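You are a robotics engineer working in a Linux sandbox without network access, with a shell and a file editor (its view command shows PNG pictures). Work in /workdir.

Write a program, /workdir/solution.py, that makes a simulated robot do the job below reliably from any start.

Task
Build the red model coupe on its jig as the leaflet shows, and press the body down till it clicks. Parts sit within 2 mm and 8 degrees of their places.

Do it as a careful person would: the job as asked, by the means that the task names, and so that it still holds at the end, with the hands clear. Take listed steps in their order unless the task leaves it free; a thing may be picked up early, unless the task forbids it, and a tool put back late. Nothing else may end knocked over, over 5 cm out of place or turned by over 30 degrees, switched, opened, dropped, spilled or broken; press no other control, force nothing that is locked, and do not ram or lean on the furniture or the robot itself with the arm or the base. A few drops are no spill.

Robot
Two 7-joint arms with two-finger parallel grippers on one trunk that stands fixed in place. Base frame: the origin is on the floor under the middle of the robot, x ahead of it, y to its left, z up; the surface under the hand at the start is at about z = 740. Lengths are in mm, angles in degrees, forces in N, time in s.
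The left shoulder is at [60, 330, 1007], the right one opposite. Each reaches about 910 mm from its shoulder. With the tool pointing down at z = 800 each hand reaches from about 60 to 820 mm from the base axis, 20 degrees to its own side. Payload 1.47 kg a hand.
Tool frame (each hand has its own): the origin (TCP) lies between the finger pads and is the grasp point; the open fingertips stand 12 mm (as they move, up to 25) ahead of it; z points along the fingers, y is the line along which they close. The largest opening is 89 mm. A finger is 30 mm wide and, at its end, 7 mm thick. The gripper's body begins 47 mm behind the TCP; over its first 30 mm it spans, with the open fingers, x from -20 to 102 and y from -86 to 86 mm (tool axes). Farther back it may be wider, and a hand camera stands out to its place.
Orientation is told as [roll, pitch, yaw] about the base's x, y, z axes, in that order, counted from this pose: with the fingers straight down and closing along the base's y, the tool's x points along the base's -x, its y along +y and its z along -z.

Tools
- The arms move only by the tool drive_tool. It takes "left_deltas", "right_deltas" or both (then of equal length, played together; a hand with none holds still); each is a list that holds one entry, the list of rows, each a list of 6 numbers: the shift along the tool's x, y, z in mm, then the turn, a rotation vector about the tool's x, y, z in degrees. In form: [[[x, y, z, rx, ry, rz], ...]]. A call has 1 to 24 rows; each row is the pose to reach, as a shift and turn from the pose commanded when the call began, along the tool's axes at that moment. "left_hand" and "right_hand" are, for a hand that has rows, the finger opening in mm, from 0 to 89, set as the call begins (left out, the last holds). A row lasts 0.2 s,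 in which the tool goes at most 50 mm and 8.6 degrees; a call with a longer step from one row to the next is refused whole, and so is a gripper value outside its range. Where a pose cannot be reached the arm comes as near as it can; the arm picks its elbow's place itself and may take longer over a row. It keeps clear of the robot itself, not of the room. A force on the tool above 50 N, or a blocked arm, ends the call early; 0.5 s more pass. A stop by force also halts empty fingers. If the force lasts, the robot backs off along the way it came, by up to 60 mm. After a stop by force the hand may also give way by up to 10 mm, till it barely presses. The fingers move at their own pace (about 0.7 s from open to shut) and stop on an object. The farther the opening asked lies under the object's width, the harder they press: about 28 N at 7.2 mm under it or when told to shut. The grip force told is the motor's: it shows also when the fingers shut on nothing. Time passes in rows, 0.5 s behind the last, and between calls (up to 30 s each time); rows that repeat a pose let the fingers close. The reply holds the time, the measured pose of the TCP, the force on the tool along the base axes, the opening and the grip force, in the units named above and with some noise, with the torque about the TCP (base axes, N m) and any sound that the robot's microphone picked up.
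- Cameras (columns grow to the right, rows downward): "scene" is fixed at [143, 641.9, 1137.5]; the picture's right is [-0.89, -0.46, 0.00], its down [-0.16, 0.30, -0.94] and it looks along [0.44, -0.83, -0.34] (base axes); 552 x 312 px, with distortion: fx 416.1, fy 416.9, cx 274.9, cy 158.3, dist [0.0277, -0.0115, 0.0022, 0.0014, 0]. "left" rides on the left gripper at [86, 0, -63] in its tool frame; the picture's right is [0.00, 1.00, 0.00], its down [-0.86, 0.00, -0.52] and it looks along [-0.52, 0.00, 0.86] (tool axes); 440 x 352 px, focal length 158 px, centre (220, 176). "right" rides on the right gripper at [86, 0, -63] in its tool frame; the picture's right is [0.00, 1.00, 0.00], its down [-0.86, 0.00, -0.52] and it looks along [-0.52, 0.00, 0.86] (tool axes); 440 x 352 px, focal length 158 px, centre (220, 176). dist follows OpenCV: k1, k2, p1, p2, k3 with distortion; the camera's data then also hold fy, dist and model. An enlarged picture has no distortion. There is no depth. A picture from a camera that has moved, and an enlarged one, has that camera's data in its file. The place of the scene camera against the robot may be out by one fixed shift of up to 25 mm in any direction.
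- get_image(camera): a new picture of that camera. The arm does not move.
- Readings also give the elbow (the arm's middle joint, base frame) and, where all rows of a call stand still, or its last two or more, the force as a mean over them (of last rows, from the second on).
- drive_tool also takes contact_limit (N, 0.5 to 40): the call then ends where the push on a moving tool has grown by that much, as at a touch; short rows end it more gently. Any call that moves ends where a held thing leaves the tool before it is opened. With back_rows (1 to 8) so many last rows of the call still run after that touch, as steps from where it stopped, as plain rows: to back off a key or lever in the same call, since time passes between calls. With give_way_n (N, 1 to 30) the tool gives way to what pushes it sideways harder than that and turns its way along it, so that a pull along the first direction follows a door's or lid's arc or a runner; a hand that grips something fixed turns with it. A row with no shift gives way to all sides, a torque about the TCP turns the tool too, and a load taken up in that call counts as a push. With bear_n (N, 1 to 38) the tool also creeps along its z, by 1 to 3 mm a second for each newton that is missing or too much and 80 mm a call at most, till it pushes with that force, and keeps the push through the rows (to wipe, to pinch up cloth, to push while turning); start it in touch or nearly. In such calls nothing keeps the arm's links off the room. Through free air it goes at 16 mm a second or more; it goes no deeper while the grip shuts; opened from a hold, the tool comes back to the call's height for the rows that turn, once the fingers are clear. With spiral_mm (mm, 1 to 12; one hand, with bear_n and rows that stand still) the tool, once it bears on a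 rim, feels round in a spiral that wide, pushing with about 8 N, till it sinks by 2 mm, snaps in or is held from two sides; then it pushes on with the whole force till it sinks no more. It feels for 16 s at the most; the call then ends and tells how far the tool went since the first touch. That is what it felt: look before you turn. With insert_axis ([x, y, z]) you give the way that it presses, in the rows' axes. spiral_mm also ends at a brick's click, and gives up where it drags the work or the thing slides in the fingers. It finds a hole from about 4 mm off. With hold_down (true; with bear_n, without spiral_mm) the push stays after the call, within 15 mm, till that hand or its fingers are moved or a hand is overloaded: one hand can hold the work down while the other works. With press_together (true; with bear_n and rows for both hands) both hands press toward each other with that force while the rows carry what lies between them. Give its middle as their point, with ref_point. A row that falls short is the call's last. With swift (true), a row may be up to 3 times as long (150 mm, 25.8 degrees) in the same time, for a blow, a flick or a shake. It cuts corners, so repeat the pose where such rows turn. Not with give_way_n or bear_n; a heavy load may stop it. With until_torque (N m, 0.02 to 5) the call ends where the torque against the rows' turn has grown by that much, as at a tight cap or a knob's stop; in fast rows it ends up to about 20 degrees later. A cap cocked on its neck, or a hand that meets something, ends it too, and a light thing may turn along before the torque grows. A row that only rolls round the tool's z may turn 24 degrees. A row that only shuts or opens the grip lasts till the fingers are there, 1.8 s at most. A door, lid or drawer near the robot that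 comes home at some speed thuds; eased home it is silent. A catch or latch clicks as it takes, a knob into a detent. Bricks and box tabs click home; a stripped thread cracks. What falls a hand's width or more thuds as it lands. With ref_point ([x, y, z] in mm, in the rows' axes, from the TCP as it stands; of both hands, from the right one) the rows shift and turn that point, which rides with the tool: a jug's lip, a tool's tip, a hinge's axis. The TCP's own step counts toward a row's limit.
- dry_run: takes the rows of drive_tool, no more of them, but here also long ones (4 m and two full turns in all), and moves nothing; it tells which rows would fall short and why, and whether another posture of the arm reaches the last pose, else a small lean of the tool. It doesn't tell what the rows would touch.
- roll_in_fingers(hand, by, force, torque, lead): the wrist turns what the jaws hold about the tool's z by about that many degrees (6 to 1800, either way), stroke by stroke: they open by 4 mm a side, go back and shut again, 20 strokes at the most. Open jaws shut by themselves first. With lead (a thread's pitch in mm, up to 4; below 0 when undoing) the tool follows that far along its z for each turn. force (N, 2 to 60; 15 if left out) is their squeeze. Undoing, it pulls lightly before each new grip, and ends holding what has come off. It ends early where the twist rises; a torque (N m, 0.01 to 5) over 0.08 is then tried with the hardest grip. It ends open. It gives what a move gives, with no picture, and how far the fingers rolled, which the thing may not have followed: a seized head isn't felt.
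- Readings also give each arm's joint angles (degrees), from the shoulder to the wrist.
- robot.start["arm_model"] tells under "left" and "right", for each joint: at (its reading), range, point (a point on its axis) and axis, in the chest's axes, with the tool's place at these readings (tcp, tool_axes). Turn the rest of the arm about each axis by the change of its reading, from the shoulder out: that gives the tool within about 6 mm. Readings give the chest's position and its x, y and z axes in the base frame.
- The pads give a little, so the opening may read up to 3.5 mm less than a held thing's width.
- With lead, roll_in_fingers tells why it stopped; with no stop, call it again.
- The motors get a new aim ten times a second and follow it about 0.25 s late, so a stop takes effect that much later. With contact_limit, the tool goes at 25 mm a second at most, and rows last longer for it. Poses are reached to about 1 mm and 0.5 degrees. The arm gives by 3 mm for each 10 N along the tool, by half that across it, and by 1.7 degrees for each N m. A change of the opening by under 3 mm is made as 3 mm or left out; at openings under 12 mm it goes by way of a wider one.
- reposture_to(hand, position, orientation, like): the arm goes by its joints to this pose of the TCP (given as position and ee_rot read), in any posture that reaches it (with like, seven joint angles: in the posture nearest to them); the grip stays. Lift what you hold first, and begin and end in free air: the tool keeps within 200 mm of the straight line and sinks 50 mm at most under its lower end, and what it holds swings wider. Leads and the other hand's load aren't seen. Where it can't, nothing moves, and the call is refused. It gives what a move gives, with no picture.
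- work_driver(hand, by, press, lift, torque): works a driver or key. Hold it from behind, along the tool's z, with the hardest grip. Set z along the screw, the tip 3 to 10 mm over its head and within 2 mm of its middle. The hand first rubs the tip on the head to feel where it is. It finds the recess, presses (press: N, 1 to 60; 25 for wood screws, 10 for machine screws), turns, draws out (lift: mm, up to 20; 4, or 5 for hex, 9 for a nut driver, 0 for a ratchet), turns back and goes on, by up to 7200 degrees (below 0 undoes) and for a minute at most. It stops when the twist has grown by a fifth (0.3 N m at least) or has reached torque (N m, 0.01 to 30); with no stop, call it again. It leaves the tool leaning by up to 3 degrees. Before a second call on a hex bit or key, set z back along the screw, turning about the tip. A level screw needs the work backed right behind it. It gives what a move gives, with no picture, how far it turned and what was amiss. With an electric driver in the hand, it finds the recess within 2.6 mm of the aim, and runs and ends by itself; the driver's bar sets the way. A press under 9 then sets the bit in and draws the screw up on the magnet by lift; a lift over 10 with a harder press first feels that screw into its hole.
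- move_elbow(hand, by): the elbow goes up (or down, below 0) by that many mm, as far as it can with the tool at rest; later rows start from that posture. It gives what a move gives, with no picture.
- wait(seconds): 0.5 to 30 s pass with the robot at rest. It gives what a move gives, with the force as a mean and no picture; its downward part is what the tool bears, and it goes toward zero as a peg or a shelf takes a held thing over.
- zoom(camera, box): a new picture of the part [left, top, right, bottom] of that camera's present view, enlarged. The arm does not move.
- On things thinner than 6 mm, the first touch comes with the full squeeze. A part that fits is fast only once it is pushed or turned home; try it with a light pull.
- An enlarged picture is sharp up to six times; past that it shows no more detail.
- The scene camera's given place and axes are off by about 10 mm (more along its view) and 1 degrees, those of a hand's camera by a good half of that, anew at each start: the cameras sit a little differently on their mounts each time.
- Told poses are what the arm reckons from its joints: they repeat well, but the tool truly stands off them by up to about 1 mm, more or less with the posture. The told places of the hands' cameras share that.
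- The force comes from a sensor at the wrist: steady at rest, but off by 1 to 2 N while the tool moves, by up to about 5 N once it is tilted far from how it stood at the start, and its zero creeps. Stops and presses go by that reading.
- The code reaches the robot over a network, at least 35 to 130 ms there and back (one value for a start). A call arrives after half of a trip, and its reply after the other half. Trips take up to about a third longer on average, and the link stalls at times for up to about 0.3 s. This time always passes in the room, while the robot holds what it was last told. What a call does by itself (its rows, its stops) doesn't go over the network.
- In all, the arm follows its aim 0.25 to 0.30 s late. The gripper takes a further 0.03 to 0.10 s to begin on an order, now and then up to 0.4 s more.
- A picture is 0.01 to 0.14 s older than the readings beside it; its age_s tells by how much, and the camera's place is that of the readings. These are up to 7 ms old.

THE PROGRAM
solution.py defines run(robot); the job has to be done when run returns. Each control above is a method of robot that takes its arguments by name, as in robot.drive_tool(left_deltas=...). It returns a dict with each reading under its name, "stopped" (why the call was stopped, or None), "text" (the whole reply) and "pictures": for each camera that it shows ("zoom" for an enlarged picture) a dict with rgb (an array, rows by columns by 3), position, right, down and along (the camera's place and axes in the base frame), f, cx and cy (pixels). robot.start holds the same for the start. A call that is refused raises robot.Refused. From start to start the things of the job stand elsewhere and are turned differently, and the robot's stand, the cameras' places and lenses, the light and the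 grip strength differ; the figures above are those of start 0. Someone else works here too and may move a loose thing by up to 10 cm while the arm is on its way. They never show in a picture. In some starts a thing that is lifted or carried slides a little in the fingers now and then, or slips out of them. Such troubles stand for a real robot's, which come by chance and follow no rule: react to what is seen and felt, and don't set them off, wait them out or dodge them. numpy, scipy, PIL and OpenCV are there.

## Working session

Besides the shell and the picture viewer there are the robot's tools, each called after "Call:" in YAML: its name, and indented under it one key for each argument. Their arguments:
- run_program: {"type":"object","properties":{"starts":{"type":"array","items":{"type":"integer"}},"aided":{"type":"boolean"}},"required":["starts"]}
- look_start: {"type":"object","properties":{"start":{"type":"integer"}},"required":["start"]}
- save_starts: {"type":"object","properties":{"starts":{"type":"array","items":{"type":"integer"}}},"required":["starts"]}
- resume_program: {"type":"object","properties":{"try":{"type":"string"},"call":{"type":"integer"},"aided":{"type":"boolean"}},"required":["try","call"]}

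Start 0 reads:
clock: 0.0
left_position: [443.8, 131.3, 1030.6]
left_ee_rot: [0.0, 0.1, 0.1]
left_contact_force: [0.0, 0.0, 0.1]
left_ft_torque: [0.0, 0.0, 0.0]
left_opening: 88.9
left_grip_force: 0.3
left_joint angles: [49.7, -9.5, -20.7, 116.0, -3.5, 73.0, -149.6]
left_elbow: [73.9, 342.0, 1304.0]
right_position: [409.0, -215.9, 1098.4]
right_ee_rot: [0.1, 0.0, 0.0]
right_contact_force: [0.2, 0.0, 0.0]
right_ft_torque: [-0.01, 0.02, 0.0]
right_opening: 88.9
right_grip_force: 0.2
right_joint angles: [79.2, -33.6, -43.9, 115.3, -22.5, 90.2, -139.6]
right_elbow: [72.2, -465.0, 1271.9]
chest position: [0.2, 0.2, 1007.0]
chest axes: [[1.0, 0.0004, 0.0], [-0.0004, 1.0, 0.0], [0.0, 0.0, 1.0]]
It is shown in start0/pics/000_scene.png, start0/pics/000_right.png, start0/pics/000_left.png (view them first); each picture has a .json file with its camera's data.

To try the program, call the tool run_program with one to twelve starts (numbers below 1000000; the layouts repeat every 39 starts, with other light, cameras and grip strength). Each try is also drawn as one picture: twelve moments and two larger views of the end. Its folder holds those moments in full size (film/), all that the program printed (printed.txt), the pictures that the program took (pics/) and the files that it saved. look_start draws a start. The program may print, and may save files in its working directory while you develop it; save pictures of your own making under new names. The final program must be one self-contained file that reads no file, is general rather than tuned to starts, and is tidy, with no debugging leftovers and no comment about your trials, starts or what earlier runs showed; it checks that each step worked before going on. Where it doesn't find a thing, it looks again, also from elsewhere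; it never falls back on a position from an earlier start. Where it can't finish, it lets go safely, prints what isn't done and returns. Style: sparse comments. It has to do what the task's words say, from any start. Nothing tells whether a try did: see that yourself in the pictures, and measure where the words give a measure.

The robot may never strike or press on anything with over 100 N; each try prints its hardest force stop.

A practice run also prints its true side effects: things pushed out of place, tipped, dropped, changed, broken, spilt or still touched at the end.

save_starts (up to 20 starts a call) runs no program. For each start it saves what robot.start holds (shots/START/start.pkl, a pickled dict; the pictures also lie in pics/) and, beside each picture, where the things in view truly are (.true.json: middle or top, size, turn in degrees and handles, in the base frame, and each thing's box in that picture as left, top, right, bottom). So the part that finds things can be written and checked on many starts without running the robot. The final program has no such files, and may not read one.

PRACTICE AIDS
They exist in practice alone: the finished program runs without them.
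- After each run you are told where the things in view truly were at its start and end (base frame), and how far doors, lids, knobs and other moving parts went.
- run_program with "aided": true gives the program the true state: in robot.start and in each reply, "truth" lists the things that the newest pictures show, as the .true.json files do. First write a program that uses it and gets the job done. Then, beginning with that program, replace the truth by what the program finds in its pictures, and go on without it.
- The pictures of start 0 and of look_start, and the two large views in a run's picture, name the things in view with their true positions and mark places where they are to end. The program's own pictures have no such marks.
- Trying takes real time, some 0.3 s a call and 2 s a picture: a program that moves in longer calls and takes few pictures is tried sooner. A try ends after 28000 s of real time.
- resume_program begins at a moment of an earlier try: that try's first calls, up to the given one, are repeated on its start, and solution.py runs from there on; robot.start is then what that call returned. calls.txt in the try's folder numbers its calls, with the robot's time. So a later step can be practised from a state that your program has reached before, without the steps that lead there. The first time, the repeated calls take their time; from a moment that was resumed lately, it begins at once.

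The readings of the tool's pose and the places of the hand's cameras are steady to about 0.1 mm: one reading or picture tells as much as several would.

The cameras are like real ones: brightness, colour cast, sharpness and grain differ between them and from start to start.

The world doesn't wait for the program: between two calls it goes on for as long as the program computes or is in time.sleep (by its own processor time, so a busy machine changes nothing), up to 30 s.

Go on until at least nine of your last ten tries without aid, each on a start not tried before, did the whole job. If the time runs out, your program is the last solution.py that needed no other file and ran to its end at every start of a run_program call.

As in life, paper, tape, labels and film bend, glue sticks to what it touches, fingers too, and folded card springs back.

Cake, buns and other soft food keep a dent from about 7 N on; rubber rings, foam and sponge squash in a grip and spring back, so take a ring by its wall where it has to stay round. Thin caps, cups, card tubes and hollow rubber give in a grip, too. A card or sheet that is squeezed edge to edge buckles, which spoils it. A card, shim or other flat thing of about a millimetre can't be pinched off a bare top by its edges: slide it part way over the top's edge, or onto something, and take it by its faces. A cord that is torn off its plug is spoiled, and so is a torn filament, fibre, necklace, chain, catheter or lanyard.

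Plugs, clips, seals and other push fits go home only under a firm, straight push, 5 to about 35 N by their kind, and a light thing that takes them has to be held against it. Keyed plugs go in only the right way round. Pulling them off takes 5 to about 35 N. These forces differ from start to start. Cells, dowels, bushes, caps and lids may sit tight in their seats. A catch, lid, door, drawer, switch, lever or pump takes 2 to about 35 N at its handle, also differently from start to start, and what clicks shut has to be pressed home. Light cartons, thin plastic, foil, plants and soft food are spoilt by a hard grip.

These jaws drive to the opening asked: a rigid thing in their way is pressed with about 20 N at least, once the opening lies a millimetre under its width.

```bash
cd /workdir; ls -laR . | head -50; for f in start0/pics/*.json; do echo $f; cat $f; echo; done; nproc; free -g; python3 -c "import cv2, numpy, scipy; print(cv2.__version__, numpy.__version__, scipy.__version__)"
```

```text
.:
total 16
drwxr-xr-x  4 agent agent 4096 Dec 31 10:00 .
drwxr-xr-x 22 root  root  4096 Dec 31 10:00 ..
drwxr-xr-x  2 agent agent 4096 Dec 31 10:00 pics
drwxr-xr-x  3 agent agent 4096 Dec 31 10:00 start0

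./pics:
total 8
drwxr-xr-x 2 agent agent 4096 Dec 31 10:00 .
drwxr-xr-x 4 agent agent 4096 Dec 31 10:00 ..

./start0:
total 12
drwxr-xr-x 3 agent agent 4096 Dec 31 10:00 .
drwxr-xr-x 4 agent agent 4096 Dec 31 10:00 ..
drwxr-xr-x 2 agent agent 4096 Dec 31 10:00 pics

./start0/pics:
total 728
drwxr-xr-x 2 agent agent   4096 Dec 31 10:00 .
drwxr-xr-x 3 agent agent   4096 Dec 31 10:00 ..
-rw-r--r-- 1 agent agent    193 Jan  1  1970 000_left.json
-rw-r--r-- 1 agent agent 220122 Jan  1  1970 000_left.png
-rw-r--r-- 1 agent agent    194 Jan  1  1970 000_right.json
-rw-r--r-- 1 agent agent 236210 Jan  1  1970 000_right.png
-rw-r--r-- 1 agent agent    274 Jan  1  1970 000_scene.json
-rw-r--r-- 1 agent agent 266082 Jan  1  1970 000_scene.png
start0/pics/000_left.json
{"position": [358.0, 130.9, 1093.6], "right": [-0.0011, 1.0, 0.0014], "down": [0.8569, 0.0002, 0.5154], "along": [0.5154, 0.0017, -0.8569], "f": 158.2, "cx": 220.0, "cy": 176.0, "age_s": 0.039}
start0/pics/000_right.json
{"position": [323.5, -217.3, 1161.3], "right": [0.0005, 1.0, 0.0021], "down": [0.8565, -0.0015, 0.5161], "along": [0.5161, 0.0015, -0.8565], "f": 158.2, "cx": 220.0, "cy": 176.0, "age_s": 0.016}
start0/pics/000_scene.json
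{"position": [143.0, 641.9, 1137.5], "right": [-0.8854, -0.4649, 0.0], "down": [-0.1591, 0.303, -0.9396], "along": [0.4368, -0.8319, -0.3422], "f": 416.1, "cx": 274.9, "cy": 158.3, "fy": 416.9, "dist": [0.0277, -0.0115, 0.0022, 0.0014, 0], "model": "radial", "age_s": 0.044}
2
               total        used        free      shared  buff/cache   available
Mem:               3           0           3           0           0           3
Swap:              0           0           0
4.12.0 2.3.5 1.16.1
```

View /workdir/start0/pics/000_scene.png

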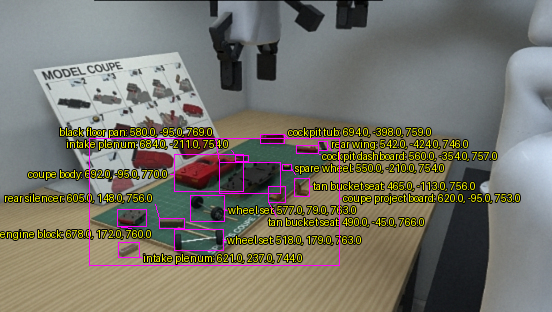

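View /workdir/start0/pics/000_right.png

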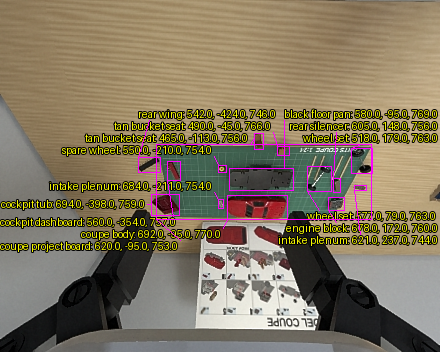

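View /workdir/start0/pics/000_left.png

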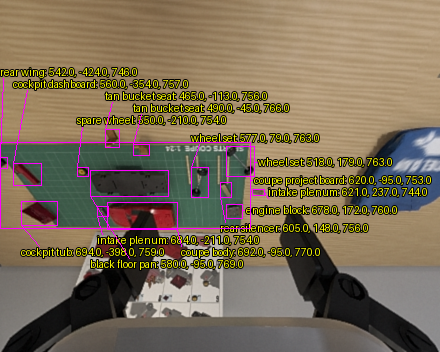

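Call:
save_starts:
  starts: [0,1,2,3,4,5,6,7,8,9,10,11,12,13,14,15,16,17,18,19]

```text
shots/0: start.pkl, pics/000_scene.true.json, pics/000_right.true.json, pics/000_left.true.json
shots/1: start.pkl, pics/000_scene.true.json, pics/000_right.true.json, pics/000_left.true.json
shots/2: start.pkl, pics/000_scene.true.json, pics/000_right.true.json, pics/000_left.true.json
shots/3: start.pkl, pics/000_scene.true.json, pics/000_right.true.json, pics/000_left.true.json
shots/4: start.pkl, pics/000_scene.true.json, pics/000_right.true.json, pics/000_left.true.json
shots/5: start.pkl, pics/000_scene.true.json, pics/000_right.true.json, pics/000_left.true.json
shots/6: start.pkl, pics/000_scene.true.json, pics/000_right.true.json, pics/000_left.true.json
shots/7: start.pkl, pics/000_scene.true.json, pics/000_right.true.json, pics/000_left.true.json
shots/8: start.pkl, pics/000_scene.true.json, pics/000_right.true.json, pics/000_left.true.json
shots/9: start.pkl, pics/000_scene.true.json, pics/000_right.true.json, pics/000_left.true.json
shots/10: start.pkl, pics/000_scene.true.json, pics/000_right.true.json, pics/000_left.true.json
shots/11: start.pkl, pics/000_scene.true.json, pics/000_right.true.json, pics/000_left.true.json
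shots/12: start.pkl, pics/000_scene.true.json, pics/000_right.true.json, pics/000_left.true.json
shots/13: start.pkl, pics/000_scene.true.json, pics/000_right.true.json, pics/000_left.true.json
shots/14: start.pkl, pics/000_scene.true.json, pics/000_right.true.json, pics/000_left.true.json
shots/15: start.pkl, pics/000_scene.true.json, pics/000_right.true.json, pics/000_left.true.json
shots/16: start.pkl, pics/000_scene.true.json, pics/000_right.true.json, pics/000_left.true.json
shots/17: start.pkl, pics/000_scene.true.json, pics/000_right.true.json, pics/000_left.true.json
shots/18: start.pkl, pics/000_scene.true.json, pics/000_right.true.json, pics/000_left.true.json
shots/19: start.pkl, pics/000_scene.true.json, pics/000_right.true.json, pics/000_left.true.json
```

```bash
cd /workdir; cat > solution.py <<'EOF'
import pickle
def run(robot):
    print({k:v for k,v in robot.start.items() if k not in ('pictures',)})
    r=robot.zoom(camera='scene', box=[20,40,220,210])
    print({k:v for k,v in r.items() if k not in ('pictures','truth')})
    print({k:(v.shape if k=='rgb' else v) for k,v in r['pictures']['zoom'].items()})
    r=robot.zoom(camera='scene', box=[30,60,125,130])
    r=robot.zoom(camera='scene', box=[110,50,205,120])
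    r=robot.zoom(camera='scene', box=[55,110,150,180])
    r=robot.zoom(camera='scene', box=[125,90,220,160])
    r=robot.zoom(camera='right', box=[185,215,325,335])
    r=robot.zoom(camera='right', box=[215,150,305,230])
    r=robot.zoom(camera='left', box=[85,160,185,240])
    r=robot.zoom(camera='scene', box=[170,140,320,220])
EOF
```

```text
(no output)
```

Call:
run_program:
  starts: [0]
  aided: true

```text
start 0: the program ran to its end; ended at 1 s after 9 calls; force stops 0; side effects: none; picture: runs/002_start0/film.png
truly, at the start (base frame, mm): wheel set middle [518.0, 179.0, 763.0], turned -48.0 degrees; wheel set middle [577.0, 79.0, 763.0], turned -108.0 degrees; engine block middle [678.0, 172.0, 760.0], turned -169.0 degrees; intake plenum middle [621.0, 237.0, 744.0], turned 80.0 degrees; intake plenum middle [684.0, -211.0, 754.0], turned 11.0 degrees; rear silencer middle [605.0, 148.0, 756.0], turned 117.0 degrees; spare wheel middle [550.0, -210.0, 754.0], turned -80.0 degrees; cockpit tub middle [694.0, -398.0, 759.0], turned 27.0 degrees; tan bucket seat middle [490.0, -45.0, 766.0], turned 1.0 degrees; tan bucket seat middle [465.0, -113.0, 756.0], turned -170.0 degrees; cockpit dashboard middle [560.0, -354.0, 757.0], turned 106.0 degrees; rear wing middle [542.0, -424.0, 746.0], turned -150.0 degrees; coupe body middle [692.0, -95.0, 770.0], turned -90.0 degrees; black floor pan middle [580.0, -95.0, 769.0], turned -90.0 degrees; coupe project board middle [620.0, -95.0, 753.0], turned -90.0 degrees
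truly, at the end (base frame, mm): wheel set middle [518.0, 179.0, 763.0], turned -48.0 degrees; wheel set middle [577.0, 79.0, 763.0], turned -108.0 degrees; engine block middle [678.0, 172.0, 760.0], turned -169.0 degrees; intake plenum middle [621.0, 237.0, 744.0], turned 80.0 degrees; intake plenum middle [684.0, -211.0, 754.0], turned 11.0 degrees; rear silencer middle [605.0, 148.0, 756.0], turned 117.0 degrees; spare wheel middle [550.0, -210.0, 754.0], turned -80.0 degrees; cockpit tub middle [694.0, -398.0, 759.0], turned 27.0 degrees; tan bucket seat middle [490.0, -45.0, 766.0], turned 1.0 degrees; tan bucket seat middle [465.0, -113.0, 756.0], turned -170.0 degrees; cockpit dashboard middle [560.0, -354.0, 757.0], turned 106.0 degrees; rear wing middle [542.0, -424.0, 746.0], turned -150.0 degrees; coupe body middle [692.0, -95.0, 770.0], turned -90.0 degrees; black floor pan middle [580.0, -95.0, 769.0], turned -90.0 degrees; coupe project board middle [620.0, -95.0, 753.0], turned -90.0 degrees
0, 58.0, 15.0], 'yaw': 106.0, 'tilt': 0, 'foot_top_z': [750.0, 765.0]}, {'name': 'rear wing', 'centre': [542.0, -424.0, 746.0], 'size': [17.0, 68.0, 13.0], 'yaw': -150.0, 'tilt': 0, 'foot_top_z': [740.0, 753.0]}, {'name': 'coupe body', 'centre': [692.0, -95.0, 770.0], 'size': [187.0, 82.0, 41.0], 'yaw': -90.0, 'tilt': 0, 'foot_top_z': [750.0, 791.0]}, {'name': 'black floor pan', 'centre': [580.0, -95.0, 769.0], 'size': [182.0, 79.0, 15.0], 'yaw': -90.0, 'tilt': 0, 'foot_top_z': [762.0, 777.0]}, {'name': 'coupe project board', 'centre': [620.0, -95.0, 753.0], 'size': [590.0, 280.0, 26.0], 'yaw': -90.0, 'tilt': 0, 'foot_top_z': [740.0, 766.0]}], 'arm_model': {'left': {'at': [49.75, -9.55, -20.7, 116.03, -3.5, 73.03, -149.59], 'range': [[-175.0, 175.0], [-116.0, 118.0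], [-175.0, 175.0], [-3.0, 181.0], [-175.0, 175.0], [-95.0, 178.0], [-175.0, 175.0]], 'point': [[60.0, 330.0, 0.0], [60.0, 330.0, 0.0], [28.6, 367.1, 288.9], [74.0, 342.1, 297.1], [378.6, 169.3, 270.6], [378.6, 169.3, 270.6], [444.1, 131.0, 173.5]], 'axis': [[0.0, 0.0, -1.0], [0.7632, 0.6461, 0.0], [0.1072, -0.1266, -0.9861], [0.4887, 0.8705, -0.0586], [-0.825, 0.483, 0.2933], [0.5052, 0.863, -0.0002], [0.0014, -0.0005, 1.0]], 'slides': [False, False, False, False, False, False, False], 'tcp': [443.9, 131.1, 23.7], 'tool_axes': [[-1.0, -0.0013, 0.0014], [-0.0013, 1.0, 0.0005], [-0.0014, 0.0005, -1.0]]}, 'right': {'at': [79.24, -33.55, -43.9, 115.27, -22.47, 90.22, -139.56], 'range': [[-175.0, 175.0], [-116.0, 118.0], [-175.0, 175.0], [-3.0, 181.0], [-175.0, 175.0], [-95.0, 178.0], [-175.0, 175.0]], 'point': [[60.0, -330.0, 0.0], [60.0, -330.0, 0.0], [29.8, -489.1, 244.2], [71.4, -464.9, 265.1], [351.2, -265.7, 338.2], [351.2, -265.7, 338.2], [409.1, -216.3, 241.2]], 'axis': [[0.0, 0.0, 1.0], [-0.9824, 0.1867, 0.0], [-0.1032, -0.543, 0.8334], [-0.6, 0.7022, 0.3832], [0.7615, 0.6482, 0.0043], [-0.6482, 0.7615, 0.0012], [-0.0003, 0.0012, -1.0]], 'slides': [False, False, False, False, False, False, False], 'tcp': [409.0, -216.2, 91.4], 'tool_axes': [[-1.0, 0.0007, 0.0003], [0.0007, 1.0, 0.0012], [-0.0003, 0.0012, -1.0]]}}}
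{'stopped': None, 'text': '1.85 times; it has an f, cx and cy of its own', '1.85 times; it has an f, cx and cy of its own': ''}
{'position': array([ 143. ,  641.9, 1137.5]), 'right': array([-0.8854, -0.4649,  0.    ]), 'down': array([-0.1591,  0.303 , -0.9396]), 'along': array([ 0.4368, -0.8319, -0.3422]), 'f': 771.8, 'cx': 512.7, 'cy': 218.9, 'age_s': 0.048, 'rgb': (315, 552, 3)}
```

```bash
cd /workdir; ls -R runs | head -60; cat runs/002_start0/printed.txt | head -c 6000; cat shots/0/pics/000_scene.true.json | head -c 3000
```

```text
runs:
002_start0

runs/002_start0:
calls.txt
film
film.png
pics
printed.txt
solution.py

runs/002_start0/film:
00_0s.png
01_0s.png
02_0s.png
03_0s.png
04_0s.png
05_0s.png
06_1s.png
07_1s.png
08_1s.png
09_1s.png
10_1s.png
11_1s.png

runs/002_start0/pics:
000_left.json
000_left.png
000_right.json
000_right.png
000_scene.json
000_scene.png
001_zoom.json
001_zoom.png
002_zoom.json
002_zoom.png
003_zoom.json
003_zoom.png
004_zoom.json
004_zoom.png
005_zoom.json
005_zoom.png
006_zoom.json
006_zoom.png
007_zoom.json
007_zoom.png
008_zoom.json
008_zoom.png
009_zoom.json
009_zoom.png
{'stopped': None, 'text': 'clock: 0.0\nleft_position: [443.8, 131.3, 1030.6]\nleft_ee_rot: [0.0, 0.1, 0.1]\nleft_contact_force: [0.0, 0.0, 0.1]\nleft_ft_torque: [0.0, 0.0, 0.0]\nleft_opening: 88.9\nleft_grip_force: 0.3\nleft_joint angles: [49.7, -9.5, -20.7, 116.0, -3.5, 73.0, -149.6]\nleft_elbow: [73.9, 342.0, 1304.0]\nright_position: [409.0, -215.9, 1098.4]\nright_ee_rot: [0.1, 0.0, 0.0]\nright_contact_force: [0.2, 0.0, 0.0]\nright_ft_torque: [-0.01, 0.02, 0.0]\nright_opening: 88.9\nright_grip_force: 0.2\nright_joint angles: [79.2, -33.6, -43.9, 115.3, -22.5, 90.2, -139.6]\nright_elbow: [72.2, -465.0, 1271.9]\nchest position: [0.2, 0.2, 1007.0]\nchest axes: [[1.0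, 0.0004, 0.0], [-0.0004, 1.0, 0.0], [0.0, 0.0, 1.0]]', 'clock': 0.0, 'left_position': [443.8, 131.3, 1030.6], 'left_ee_rot': [0.0, 0.1, 0.1], 'left_contact_force': [0.0, 0.0, 0.1], 'left_ft_torque': [0.0, 0.0, 0.0], 'left_opening': 88.9, 'left_grip_force': 0.3, 'left_joint angles': [49.7, -9.5, -20.7, 116.0, -3.5, 73.0, -149.6], 'left_elbow': [73.9, 342.0, 1304.0], 'right_position': [409.0, -215.9, 1098.4], 'right_ee_rot': [0.1, 0.0, 0.0], 'right_contact_force': [0.2, 0.0, 0.0], 'right_ft_torque': [-0.01, 0.02, 0.0], 'right_opening': 88.9, 'right_grip_force': 0.2, 'right_joint angles': [79.2, -33.6, -43.9, 115.3, -22.5, 90.2, -139.6], 'right_elbow': [72.2, -465.0, 1271.9], 'chest position': [0.2, 0.2, 1007.0], 'chest axes': [[1.0, 0.0004, 0.0], [-0.0004, 1.0, 0.0], [0.0, 0.0, 1.0]], 'truth': [{'name': 'wheel set', 'centre': [518.0, 179.0, 763.0], 'size': [26.0, 77.0, 26.0], 'yaw': -48.0, 'tilt': 7, 'foot_top_z': [748.0, 777.0]}, {'name': 'wheel set', 'centre': [577.0, 79.0, 763.0], 'size': [26.0, 77.0, 26.0], 'yaw': -108.0, 'tilt': 7, 'foot_top_z': [748.0, 777.0]}, {'name': 'engine block', 'centre': [678.0, 172.0, 760.0], 'size': [37.0, 41.0, 20.0], 'yaw': -169.0, 'tilt': 0, 'foot_top_z': [750.0, 770.0]}, {'name': 'intake plenum', 'centre': [621.0, 237.0, 744.0], 'size': [30.0, 11.0, 9.0], 'yaw': 80.0, 'tilt': 0, 'foot_top_z': [740.0, 749.0]}, {'name': 'intake plenum', 'centre': [684.0, -211.0, 754.0], 'size': [30.0, 11.0, 9.0], 'yaw': 11.0, 'tilt': 0, 'foot_top_z': [750.0, 759.0]}, {'name': 'rear silencer', 'centre': [605.0, 148.0, 756.0], 'size': [11.0, 42.0, 12.0], 'yaw': 117.0, 'tilt': 0, 'foot_top_z': [750.0, 762.0]}, {'name': 'spare wheel', 'centre': [550.0, -210.0, 754.0], 'size': [22.0, 22.0, 8.0], 'yaw': -80.0, 'tilt': 0, 'foot_top_z': [750.0, 758.0]}, {'name':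 'cockpit tub', 'centre': [694.0, -398.0, 759.0], 'size': [68.0, 65.0, 20.0], 'yaw': 27.0, 'tilt': 11, 'foot_top_z': [740.0, 777.0]}, {'name': 'tan bucket seat', 'centre': [490.0, -45.0, 766.0], 'size': [30.0, 19.0, 32.0], 'yaw': 1.0, 'tilt': 0, 'foot_top_z': [750.0, 782.0]}, {'name': 'tan bucket seat', 'centre': [465.0, -113.0, 756.0], 'size': [30.0, 19.0, 32.0], 'yaw': -170.0, 'tilt': 0, 'foot_top_z': [740.0, 772.0]}, {'name': 'cockpit dashboard', 'centre': [560.0, -354.0, 757.0], 'size': [18.0, 58.0, 15.0], 'yaw': 106.0, 'tilt': 0, 'foot_top_z': [750.0, 765.0]}, {'name': 'rear wing', 'centre': [542.0, -424.0, 746.0], 'size': [17.0, 68.0, 13.0], 'yaw': -150.0, 'tilt': 0, 'foot_top_z': [740.0, 753.0]}, {'name': 'coupe body', 'centre': [692.0, -95.0, 770.0], 'size': [187.0, 82.0, 41.0], 'yaw': -90.0, 'tilt': 0, 'foot_top_z': [750.0, 791.0]}, {'name': 'black floor pan', 'centre': [580.0, -95.0, 769.0], 'size': [182.0, 79.0, 15.0], 'yaw': -90.0, 'tilt': 0, 'foot_top_z': [762.0, 777.0]}, {'name': 'coupe project board', 'centre': [620.0, -95.0, 753.0], 'size': [590.0, 280.0, 26.0], 'yaw': -90.0, 'tilt': 0, 'foot_top_z': [740.0, 766.0]}], 'arm_model': {'left': {'at': [49.75, -9.55, -20.7, 116.03, -3.5, 73.03, -149.59], 'range': [[-175.0, 175.0], [-116.0, 118.0], [-175.0, 175.0], [-3.0, 181.0], [-175.0, 175.0], [-95.0, 178.0], [-175.0, 175.0]], 'point': [[60.0, 330.0, 0.0], [60.0, 330.0, 0.0], [28.6, 367.1, 288.9], [74.0, 342.1, 297.1], [378.6, 169.3, 270.6], [378.6, 169.3, 270.6], [444.1, 131.0, 173.5]], 'axis': [[0.0, 0.0, -1.0], [0.7632, 0.6461, 0.0], [0.1072, -0.1266, -0.9861], [0.4887, 0.8705, -0.0586], [-0.825, 0.483, 0.2933], [0.5052, 0.863, -0.0002], [0.0014, -0.0005, 1.0]], 'slides': [False, False, False, False, False, False, False], 'tcp': [443.9, 131.1, 23.7], 'tool_axes':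 [[-1.0, -0.0013, 0.0014], [-0.0013, 1.0, 0.0005], [-0.0014, 0.0005, -1.0]]}, 'right': {'at': [79.24, -33.55, -43.9, 115.27, -22.47, 90.22, -139.56], 'range': [[-175.0, 175.0], [-116.0, 118.0], [-175.0, 175.0], [-3.0, 181.0], [-175.0, 175.0], [-95.0, 178.0], [-175.0, 175.0]], 'point': [[60.0, -330.0, 0.0], [60.0, -330.0, 0.0], [29.8, -489.1, 244.2], [71.4, -464.9, 265.1], [351.2, -265.7, 338.2], [351.2, -265.7, 338.2], [409.1, -216.3, 241.2]], 'axis': [[0.0, 0.0, 1.0], [-0.9824, 0.1867, 0.0], [-0.1032, -0.543, 0.8334], [-0.6, 0.7022, 0.3832], [0.7615, 0.6482, 0.0043], [-0.6482, 0.7615, 0.0012], [-0.0003, 0.0012, -1.0]], 'slides': [False, False, False, False, False, False, False], 'tcp': [409.0, -216.2, 91.4], 'tool_axes': [[-1.0, 0.0007, 0.0003], [0.0007, 1.0, 0.0012], [-0.0003, 0.0012, -1.0]]}}}
{'stopped': None, 'text': '1.85 times; it has an f, cx and cy of its own', '1.85 times; it has an f, cx and cy of its own': ''}
{'position': array([ 143. ,  641.9, 1137.5]), 'right': array([-0.8854, -0.4649,  0.    ]), 'down': array([-0.1591,  0.303 , -0.9396]), 'along': array([ 0.4368, -0.8319, -0.3422]), 'f': 771.8, 'cx': 512.7, 'cy': 218.9, 'age_s': 0.048, 'rgb': (315, 552, 3)}
{"time_s": 0.0, "things": [{"name": "wheel set", "centre": [518.0, 179.0, 763.0], "size": [26.0, 77.0, 26.0], "yaw": -48.0, "tilt": 7, "foot_top_z": [748.0, 777.0], "box": [174, 229, 223, 250]}, {"name": "wheel set", "centre": [577.0, 79.0, 763.0], "size": [26.0, 77.0, 26.0], "yaw": -108.0, "tilt": 7, "foot_top_z": [748.0, 777.0], "box": [190, 195, 224, 221]}, {"name": "engine block", "centre": [678.0, 172.0, 760.0], "size": [37.0, 41.0, 20.0], "yaw": -169.0, "tilt": 0, "foot_top_z": [750.0, 770.0], "box": [117, 209, 146, 226]}, {"name": "intake plenum", "centre": [621.0, 237.0, 744.0], "size": [30.0,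 11.0, 9.0], "yaw": 80.0, "tilt": 0, "foot_top_z": [740.0, 749.0], "box": [118, 242, 139, 257]}, {"name": "intake plenum", "centre": [684.0, -211.0, 754.0], "size": [30.0, 11.0, 9.0], "yaw": 11.0, "tilt": 0, "foot_top_z": [750.0, 759.0], "box": [235, 155, 248, 161]}, {"name": "rear silencer", "centre": [605.0, 148.0, 756.0], "size": [11.0, 42.0, 12.0], "yaw": 117.0, "tilt": 0, "foot_top_z": [750.0, 762.0], "box": [159, 218, 184, 228]}, {"name": "spare wheel", "centre": [550.0, -210.0, 754.0], "size": [22.0, 22.0, 8.0], "yaw": -80.0, "tilt": 0, "foot_top_z": [750.0, 758.0], "box": [282, 164, 291, 170]}, {"name": "cockpit tub", "centre": [694.0, -398.0, 759.0], "size": [68.0, 65.0, 20.0], "yaw": 27.0, "tilt": 11, "foot_top_z": [740.0, 777.0], "box": [260, 134, 284, 143]}, {"name": "tan bucket seat", "centre": [490.0, -45.0, 766.0], "size": [30.0, 19.0, 32.0], "yaw": 1.0, "tilt": 0, "foot_top_z": [750.0, 782.0], "box": [268, 186, 285, 202]}, {"name": "tan bucket seat", "centre": [465.0, -113.0, 756.0], "size": [30.0, 19.0, 32.0], "yaw": -170.0, "tilt": 0, "foot_top_z": [740.0, 772.0], "box": [294, 178, 309, 196]}, {"name": "cockpit dashboard", "centre": [560.0, -354.0, 757.0], "size": [18.0, 58.0, 15.0], "yaw": 106.0, "tilt": 0, "foot_top_z": [750.0, 765.0], "box": [296, 145, 318, 153]}, {"name": "rear wing", "centre": [542.0, -424.0, 746.0], "size": [17.0, 68.0, 13.0], "yaw": -150.0, "tilt": 0, "foot_top_z": [740.0, 753.0], "box": [318, 141, 327, 150]}, {"name": "coupe body", "centre": [692.0, -95.0, 770.0], "size": [187.0, 82.0, 41.0], "yaw": -90.0, "tilt": 0, "foot_top_z": [750.0, 791.0], "box": [174, 154, 243, 191]}, {"name": "black floor pan", "centre": [580.0, -95.0, 769.0], "size": [182.0, 79.0, 15.0], "yaw": -90.0, "tilt": 0, "foot_top_z": [762.0, 777.0], "box": [219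, 162, 280, 193]}, {"name": "coupe project board", "centre": [620.0, -95.0, 753.0], "size": [590.0, 280.0, 26.0], "yaw": -90.0, "tilt": 0, "foot_top_z": [740.0, 766.0], "box": [89, 138, 339, 265]}]}
```

View /workdir/runs/002_start0/pics/001_zoom.png

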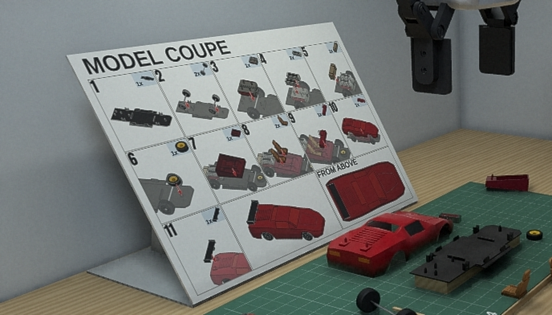

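View /workdir/runs/002_start0/pics/006_zoom.png

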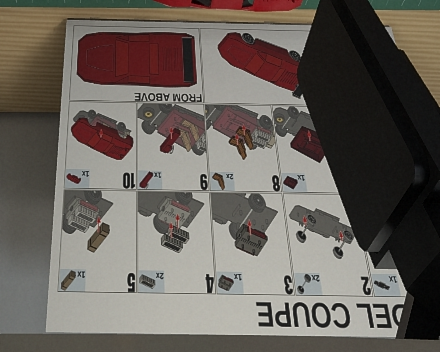

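View /workdir/runs/002_start0/pics/007_zoom.png

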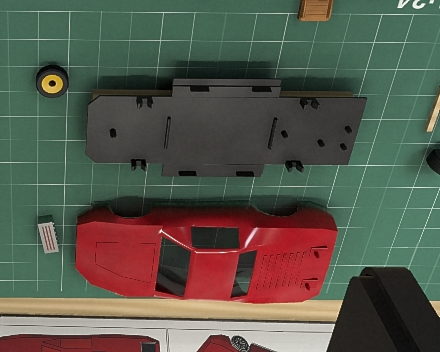

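View /workdir/runs/002_start0/pics/009_zoom.png

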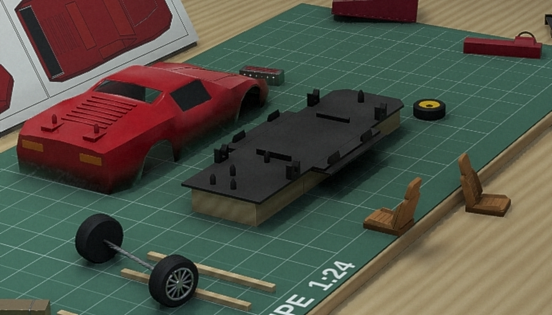

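View /workdir/runs/002_start0/film.png

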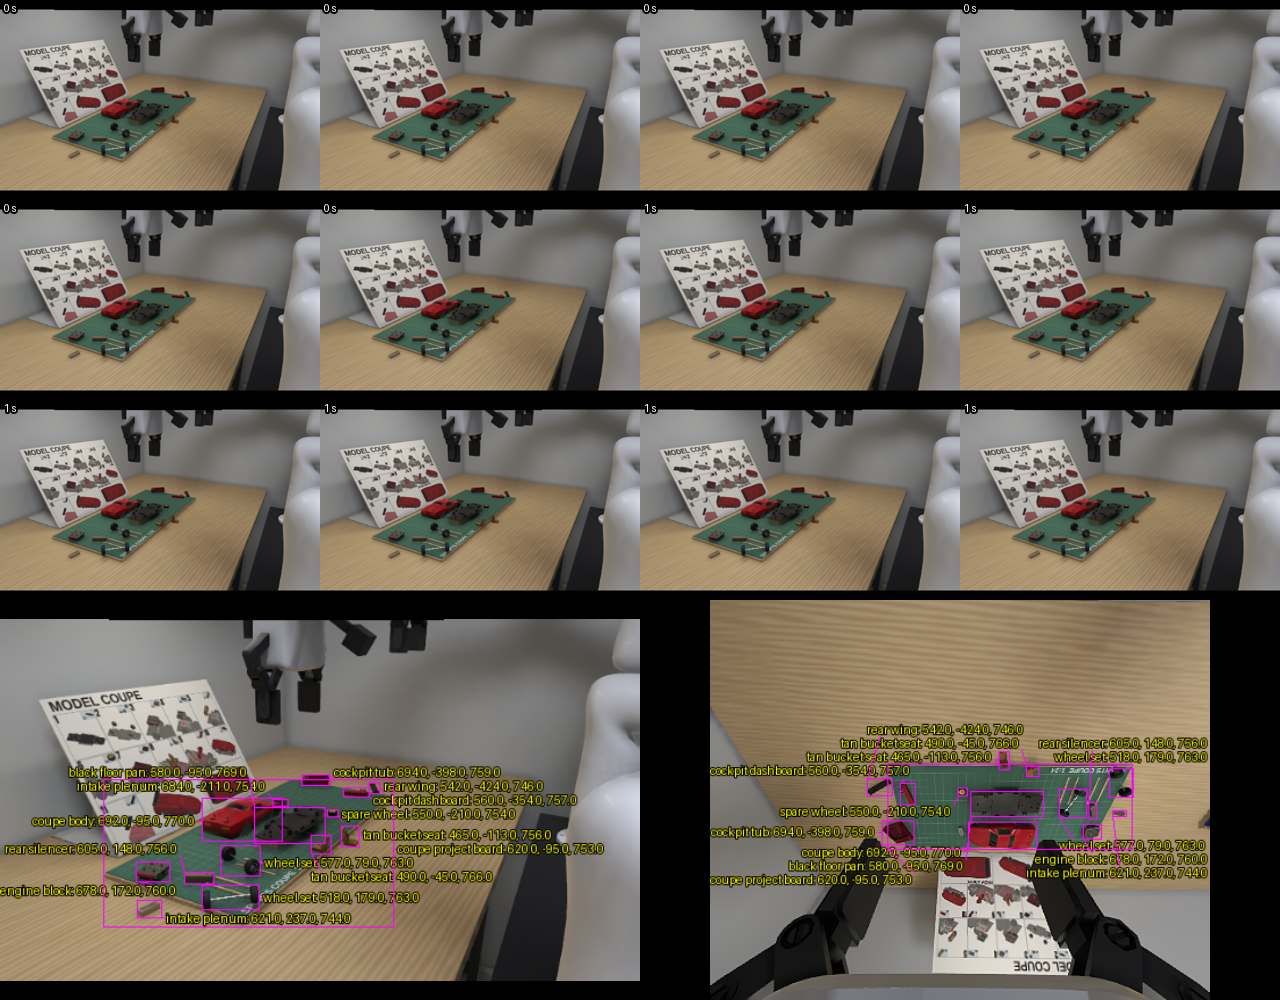

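```bash
cd /workdir; mkdir -p dev; cat > dev/tr.py <<'EOF'
import json,glob,pickle
def truth(s):
    T={}
    for f in glob.glob(f'/workdir/shots/{s}/pics/*.true.json'):
        for t in json.load(open(f))['things']:
            T[(t['name'],tuple(t['centre']))]=t
    return list(T.values())
if __name__=='__main__':
    for s in range(20):
        st=pickle.load(open(f'/workdir/shots/{s}/start.pkl','rb'))
        print('==',s,st['left_position'],st['right_position'],st['chest position'],st['pictures']['scene']['position'])
        print('; '.join(f"{t['name'].split()[-1] if t['name']!='wheel set' else 'axle'} {int(t['centre'][0])},{int(t['centre'][1])},{int(t['foot_top_z'][0])} y{int(t['yaw'])}"+(f" t{t['tilt']}" if t.get('tilt') else '') for t in sorted(truth(s),key=lambda t:t['name'])))
EOF
python3 dev/tr.py
```

```text
== 0 [443.8, 131.3, 1030.6] [409.0, -215.9, 1098.4] [0.2, 0.2, 1007.0] [ 143.   641.9 1137.5]
pan 580,-95,762 y-90; dashboard 560,-354,750 y106; tub 694,-398,740 y27 t11; body 692,-95,750 y-90; board 620,-95,740 y-90; block 678,172,750 y-169; plenum 621,237,740 y80; plenum 684,-211,750 y11; silencer 605,148,750 y117; wing 542,-424,740 y-150; wheel 550,-210,750 y-80; seat 490,-45,750 y1; seat 465,-113,740 y-170; axle 518,179,748 y-48 t7; axle 577,79,748 y-108 t7
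== 1 [409.4, 215.7, 1044.7] [438.5, -150.4, 1003.2] [0.1, -0.0, 1006.9] [ 346.4  832.1 1127.8]
pan 580,5,762 y-90; dashboard 494,-248,750 y150; tub 607,-327,740 y-152 t7; body 692,5,750 y-90; board 620,5,740 y-90; block 627,257,750 y61; plenum 501,111,750 y-128; plenum 679,224,750 y-70; silencer 482,159,750 y-107; wing 734,-328,740 y64; wheel 475,-163,737 y74 t50; seat 712,-234,750 y-10; seat 648,-212,750 y-91; axle 565,301,740 y-174 t9; axle 693,338,740 y83
== 2 [380.5, 92.8, 1083.7] [411.8, -210.8, 1093.4] [-0.1, 0.0, 1007.2] [ 367.   605.  1252.1]
pan 630,-145,762 y-90; dashboard 540,-370,750 y-58; tub 780,-435,750 y95; body 742,-145,750 y-90; board 670,-145,740 y-90; block 688,147,750 y12; plenum 804,93,750 y-113; plenum 825,-176,740 y90 t90; silencer 556,-151,750 y-58; wing 666,-444,736 y48 t18; wheel 589,-61,750 y94; seat 534,-221,750 y-31; seat 622,-301,750 y-79; axle 536,109,740 y98 t9; axle 655,4,749 y71 t5
== 3 [435.9, 155.7, 1045.4] [394.7, -241.4, 1065.2] [-0.1, 0.1, 1006.9] [ 144.1  770.1 1122.1]
pan 580,-95,762 y-90; dashboard 542,-415,740 y-9 t11; tub 721,-408,740 y-28 t9; body 692,-95,750 y-90; board 620,-95,740 y-90; block 734,238,740 y-13; plenum 670,79,750 y149; plenum 687,37,750 y-161; silencer 621,29,750 y51; wing 620,-360,750 y171; wheel 705,-323,750 y10; seat 498,-285,750 y-107; seat 485,-71,750 y94; axle 629,330,738 y61 t169; axle 474,18,740 y116 t9
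== 4 [372.5, 121.4, 1105.2] [427.4, -176.7, 1050.0] [-0.0, -0.1, 1007.0] [  95.4  613.7 1057.2]
pan 580,-95,762 y-90; dashboard 532,-401,740 y92; tub 657,-419,740 y95 t9; body 692,-95,750 y-90; board 620,-95,740 y-90; block 625,119,750 y-166; plenum 666,222,740 y-82; silencer 610,220,740 y-5 t14; wing 456,-403,740 y-15; wheel 720,-351,750 y7; seat 537,-232,750 y19; seat 509,-181,750 y-89; axle 527,205,740 y168 t9; axle 749,218,740 y-32 t9
== 5 [436.4, 153.7, 1035.0] [420.9, -192.3, 1059.4] [0.0, 0.1, 1007.0] [ 447.2  611.  1200.3]
pan 630,-145,762 y-90; dashboard 597,-410,750 y144; tub 701,-369,750 y-144; body 742,-145,750 y-90; board 670,-145,740 y-90; block 690,115,750 y14; plenum 756,112,750 y-166; plenum 782,29,750 y73; silencer 512,-107,740 y110 t15; wing 506,-261,738 y-114 t6; wheel 590,-218,750 y-96; seat 663,-475,740 y3; seat 560,-171,750 y170; axle 437,143,736 y166 t159; axle 688,17,748 y122 t7
== 6 [437.2, 306.5, 1022.5] [442.0, -137.6, 1049.4] [-0.0, -0.0, 1007.3] [ 115.4  722.3 1082.3]
pan 580,5,762 y-90; dashboard 562,-212,750 y174; tub 714,-310,740 y22 t9; body 692,5,750 y-90; board 620,5,740 y-90; block 625,243,750 y149; plenum 684,275,750 y-90; plenum 756,224,750 y127; silencer 506,2,750 y120; wing 459,-99,738 y-158 t6; wheel 575,-147,750 y-19; seat 458,-280,740 y131; seat 464,126,740 y90; axle 548,239,749 y-90 t3; axle 618,133,749 y-50 t177
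== 7 [431.8, 167.6, 1004.3] [420.4, -191.4, 1029.4] [0.2, -0.2, 1007.1] [ 193.2  935.1 1364.1]
pan 630,-95,762 y-90; dashboard 540,-402,740 y-24 t14; tub 643,-276,750 y179; body 742,-95,750 y-90; board 670,-95,740 y-90; block 774,167,750 y-167; plenum 533,-14,750 y-32; plenum 827,-130,740 y-79 t90; silencer 696,162,750 y29; wing 511,-223,736 y82 t15; wheel 643,65,750 y47; seat 513,-151,740 y-153; seat 744,-400,734 y-173 t78; axle 552,113,748 y-35 t7; axle 643,236,740 y79
== 8 [364.2, 143.9, 1102.2] [442.1, -137.9, 1019.1] [-0.0, -0.0, 1006.9] [ 287.5  839.2 1146.8]
pan 580,5,762 y-90; dashboard 568,-244,750 y-69; tub 756,-274,750 y-145; body 692,5,750 y-90; board 620,5,740 y-90; block 663,260,750 y-99; plenum 590,197,750 y-89; plenum 752,163,750 y146; silencer 482,55,750 y71; wing 475,-11,736 y74 t18; wheel 482,-151,750 y-124; seat 464,-254,740 y112; seat 655,-246,750 y-124; axle 490,205,738 y-122 t168; axle 725,332,740 y-80
== 9 [360.7, 153.0, 1097.5] [424.4, -184.1, 1017.1] [-0.1, 0.0, 1007.0] [  97.4  556.9 1162.7]
pan 580,-95,762 y-90; dashboard 517,-415,740 y-111; tub 614,-321,750 y-76; body 692,-95,750 y-90; board 620,-95,740 y-90; block 622,217,739 y-127 t16; plenum 457,19,740 y95; plenum 701,79,750 y77; silencer 654,118,750 y47; wing 468,-146,736 y72 t18; wheel 518,-1,750 y64; seat 492,-73,750 y-90; seat 571,-244,750 y-109; axle 519,208,740 y-21 t9; axle 725,160,750 y129
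== 10 [446.2, 123.4, 1017.8] [420.3, -257.3, 1074.3] [-0.2, 0.0, 1007.0] [ -26.   882.5 1355. ]
pan 580,-95,762 y-90; dashboard 558,-334,750 y-66; tub 472,-326,740 y89 t15; body 692,-95,750 y-90; board 620,-95,740 y-90; block 467,54,739 y-156 t18; plenum 676,145,750 y-171; plenum 742,84,750 y125; silencer 621,82,750 y102; wing 457,-74,740 y25; wheel 585,-286,750 y-22; seat 618,-333,750 y35; seat 469,-142,740 y-163 t29; axle 498,133,750 y-21; axle 669,222,740 y17 t9
== 11 [453.2, 93.8, 1023.1] [411.3, -283.9, 1062.7] [-0.1, -0.0, 1007.0] [ 367.4  662.8 1130.4]
pan 630,-145,762 y-90; dashboard 543,-464,740 y95; tub 773,-382,750 y150; body 773,-170,750 y86; board 670,-145,740 y-90; block 508,-88,736 y-55 t26; plenum 733,120,750 y30; plenum 736,5,750 y107; silencer 681,189,740 y-140; wing 662,-383,750 y0; wheel 531,-323,750 y126; seat 767,-476,740 y-57; seat 553,-140,750 y-153; axle 606,144,750 y91; axle 641,18,750 y167 t1
== 12 [437.1, 151.4, 1037.9] [427.4, -177.8, 1021.1] [0.1, -0.1, 1007.0] [ 228.9  628.3 1218.7]
pan 630,-45,762 y-90; dashboard 551,-279,750 y118; tub 740,-304,750 y27; body 742,-45,750 y-90; board 670,-45,740 y-90; block 534,96,750 y171; plenum 747,254,740 y-125 t37; plenum 783,79,750 y-137; silencer 756,192,750 y-137; wing 601,-378,740 y-82; wheel 532,-175,750 y-173; seat 530,-112,750 y-172; seat 546,-213,750 y-12; axle 619,189,750 y-5 t1; axle 517,21,740 y84 t9
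== 13 [384.0, 78.5, 1055.8] [377.8, -266.3, 1075.3] [-0.0, -0.2, 1007.1] [ 335.4  665.4 1073. ]
pan 580,-145,762 y-90; dashboard 516,-428,750 y94; tub 658,-400,750 y17; body 692,-145,750 y-90; board 620,-145,740 y-90; block 722,142,750 y-72; plenum 593,95,750 y-135; plenum 718,-308,750 y-149; silencer 652,-10,750 y-102; wing 478,-218,736 y77 t18; wheel 589,-397,750 y63; seat 456,-326,740 y40; seat 503,-60,750 y81; axle 522,165,740 y172 t9; axle 476,35,740 y-27 t9
== 14 [434.4, 160.7, 1056.8] [426.5, -251.8, 1107.2] [0.0, -0.0, 1007.2] [  -8.3  571.  1232.2]
pan 580,-45,762 y-90; dashboard 520,-292,750 y-155; tub 631,-268,750 y47; body 692,-45,750 y-90; board 620,-45,740 y-90; block 630,154,750 y31; plenum 596,75,750 y148; plenum 744,77,750 y-72; silencer 783,212,740 y135; wing 475,-221,736 y62 t18; wheel 481,-63,750 y124; seat 777,-307,740 y127; seat 619,-352,740 y-84; axle 486,289,740 y-63 t88; axle 651,286,740 y-89
== 15 [438.1, 148.6, 1034.4] [416.2, -202.6, 1040.2] [0.1, -0.1, 1006.9] [  96.4  590.8 1155.9]
pan 580,-95,762 y-90; dashboard 502,-417,740 y-20 t10; tub 698,-335,750 y-90; body 717,-112,750 y88; board 620,-95,740 y-90; block 457,-124,739 y-150 t4; plenum 651,208,740 y82 t27; plenum 756,41,750 y8; silencer 492,-28,750 y-111; wing 617,-290,750 y161; wheel 456,-249,740 y-19; seat 758,-380,750 y112; seat 461,-178,740 y180; axle 556,190,738 y138 t11; axle 390,34,740 y-171 t1
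== 16 [430.7, 169.7, 1016.6] [568.5, -239.8, 999.3] [-0.0, 0.1, 1006.8] [  59.1  626.1 1050.9]
pan 630,-45,762 y-90; dashboard 542,-258,750 y-134; tub 752,-365,740 y156 t8; body 741,-201,750 y-91; leaflet 933,-64,740 y-87; board 670,-45,740 y-90; block 800,259,738 y54 t21; plenum 558,14,750 y-148; plenum 768,144,750 y176; silencer 509,76,740 y-49; wing 635,-239,750 y94; wheel 662,-280,750 y-153; seat 663,-355,740 y174; seat 543,-134,750 y-38; axle 621,278,740 y92; axle 687,216,750 y86
== 17 [372.7, 121.7, 1105.6] [425.7, -181.2, 1068.2] [0.1, -0.1, 1006.9] [ 262.5  653.6 1271.5]
pan 630,-95,762 y-90; dashboard 610,-376,750 y43; tub 775,-385,750 y121; body 742,-95,750 y-90; board 670,-95,740 y-90; block 687,42,750 y-56; plenum 589,24,750 y-85; plenum 824,51,740 y80 t90; silencer 517,-209,740 y173; wing 681,-404,736 y-141 t18; wheel 570,-214,750 y12; seat 708,-238,750 y-127; seat 510,9,740 y157; axle 626,205,740 y172 t9; axle 537,-68,738 y-40 t11
== 18 [422.7, 190.2, 1031.1] [360.2, -153.8, 1105.3] [-0.2, -0.1, 1007.0] [  65.1  689.6 1085.3]
pan 580,5,762 y-90; dashboard 535,-214,750 y77; tub 743,-320,740 y167 t8; body 692,5,750 y-90; board 620,5,740 y-90; block 713,278,750 y97; plenum 777,244,740 y-122; plenum 749,175,750 y-94; silencer 456,118,740 y-108; wing 473,-81,736 y29 t18; wheel 491,-12,750 y-36; seat 617,-170,750 y104; seat 648,-323,740 y12; axle 486,267,740 y89 t9; axle 597,243,750 y-159
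== 19 [472.8, 248.7, 1017.7] [417.9, -198.6, 1088.1] [0.3, 0.1, 1007.0] [  98.9 1094.9 1158.6]
pan 580,5,762 y-90; dashboard 528,-317,740 y-146; tub 722,-261,750 y-118; body 692,5,750 y-90; board 620,5,740 y-90; block 597,340,740 y96; plenum 664,234,750 y-67; plenum 754,170,750 y-69; silencer 653,129,750 y56; wing 496,-9,750 y-3; wheel 535,-48,750 y124; seat 459,-252,740 y-7; seat 629,-315,740 y153; axle 469,270,735 y161 t142; axle 759,313,740 y127 t9
```

```bash
cd /workdir; python3 -c "
import pickle,numpy as np,cv2
ims=[]
for s in range(12):
    st=pickle.load(open(f'shots/{s}/start.pkl','rb'))
    ims.append(cv2.resize(st['pictures']['scene']['rgb'],(552,312)))
cv2.imwrite('dev/v.png',np.vstack([np.hstack(ims[i:i+3]) for i in range(0,12,3)])[...,::-1])
"
```

```text
(no output)
```

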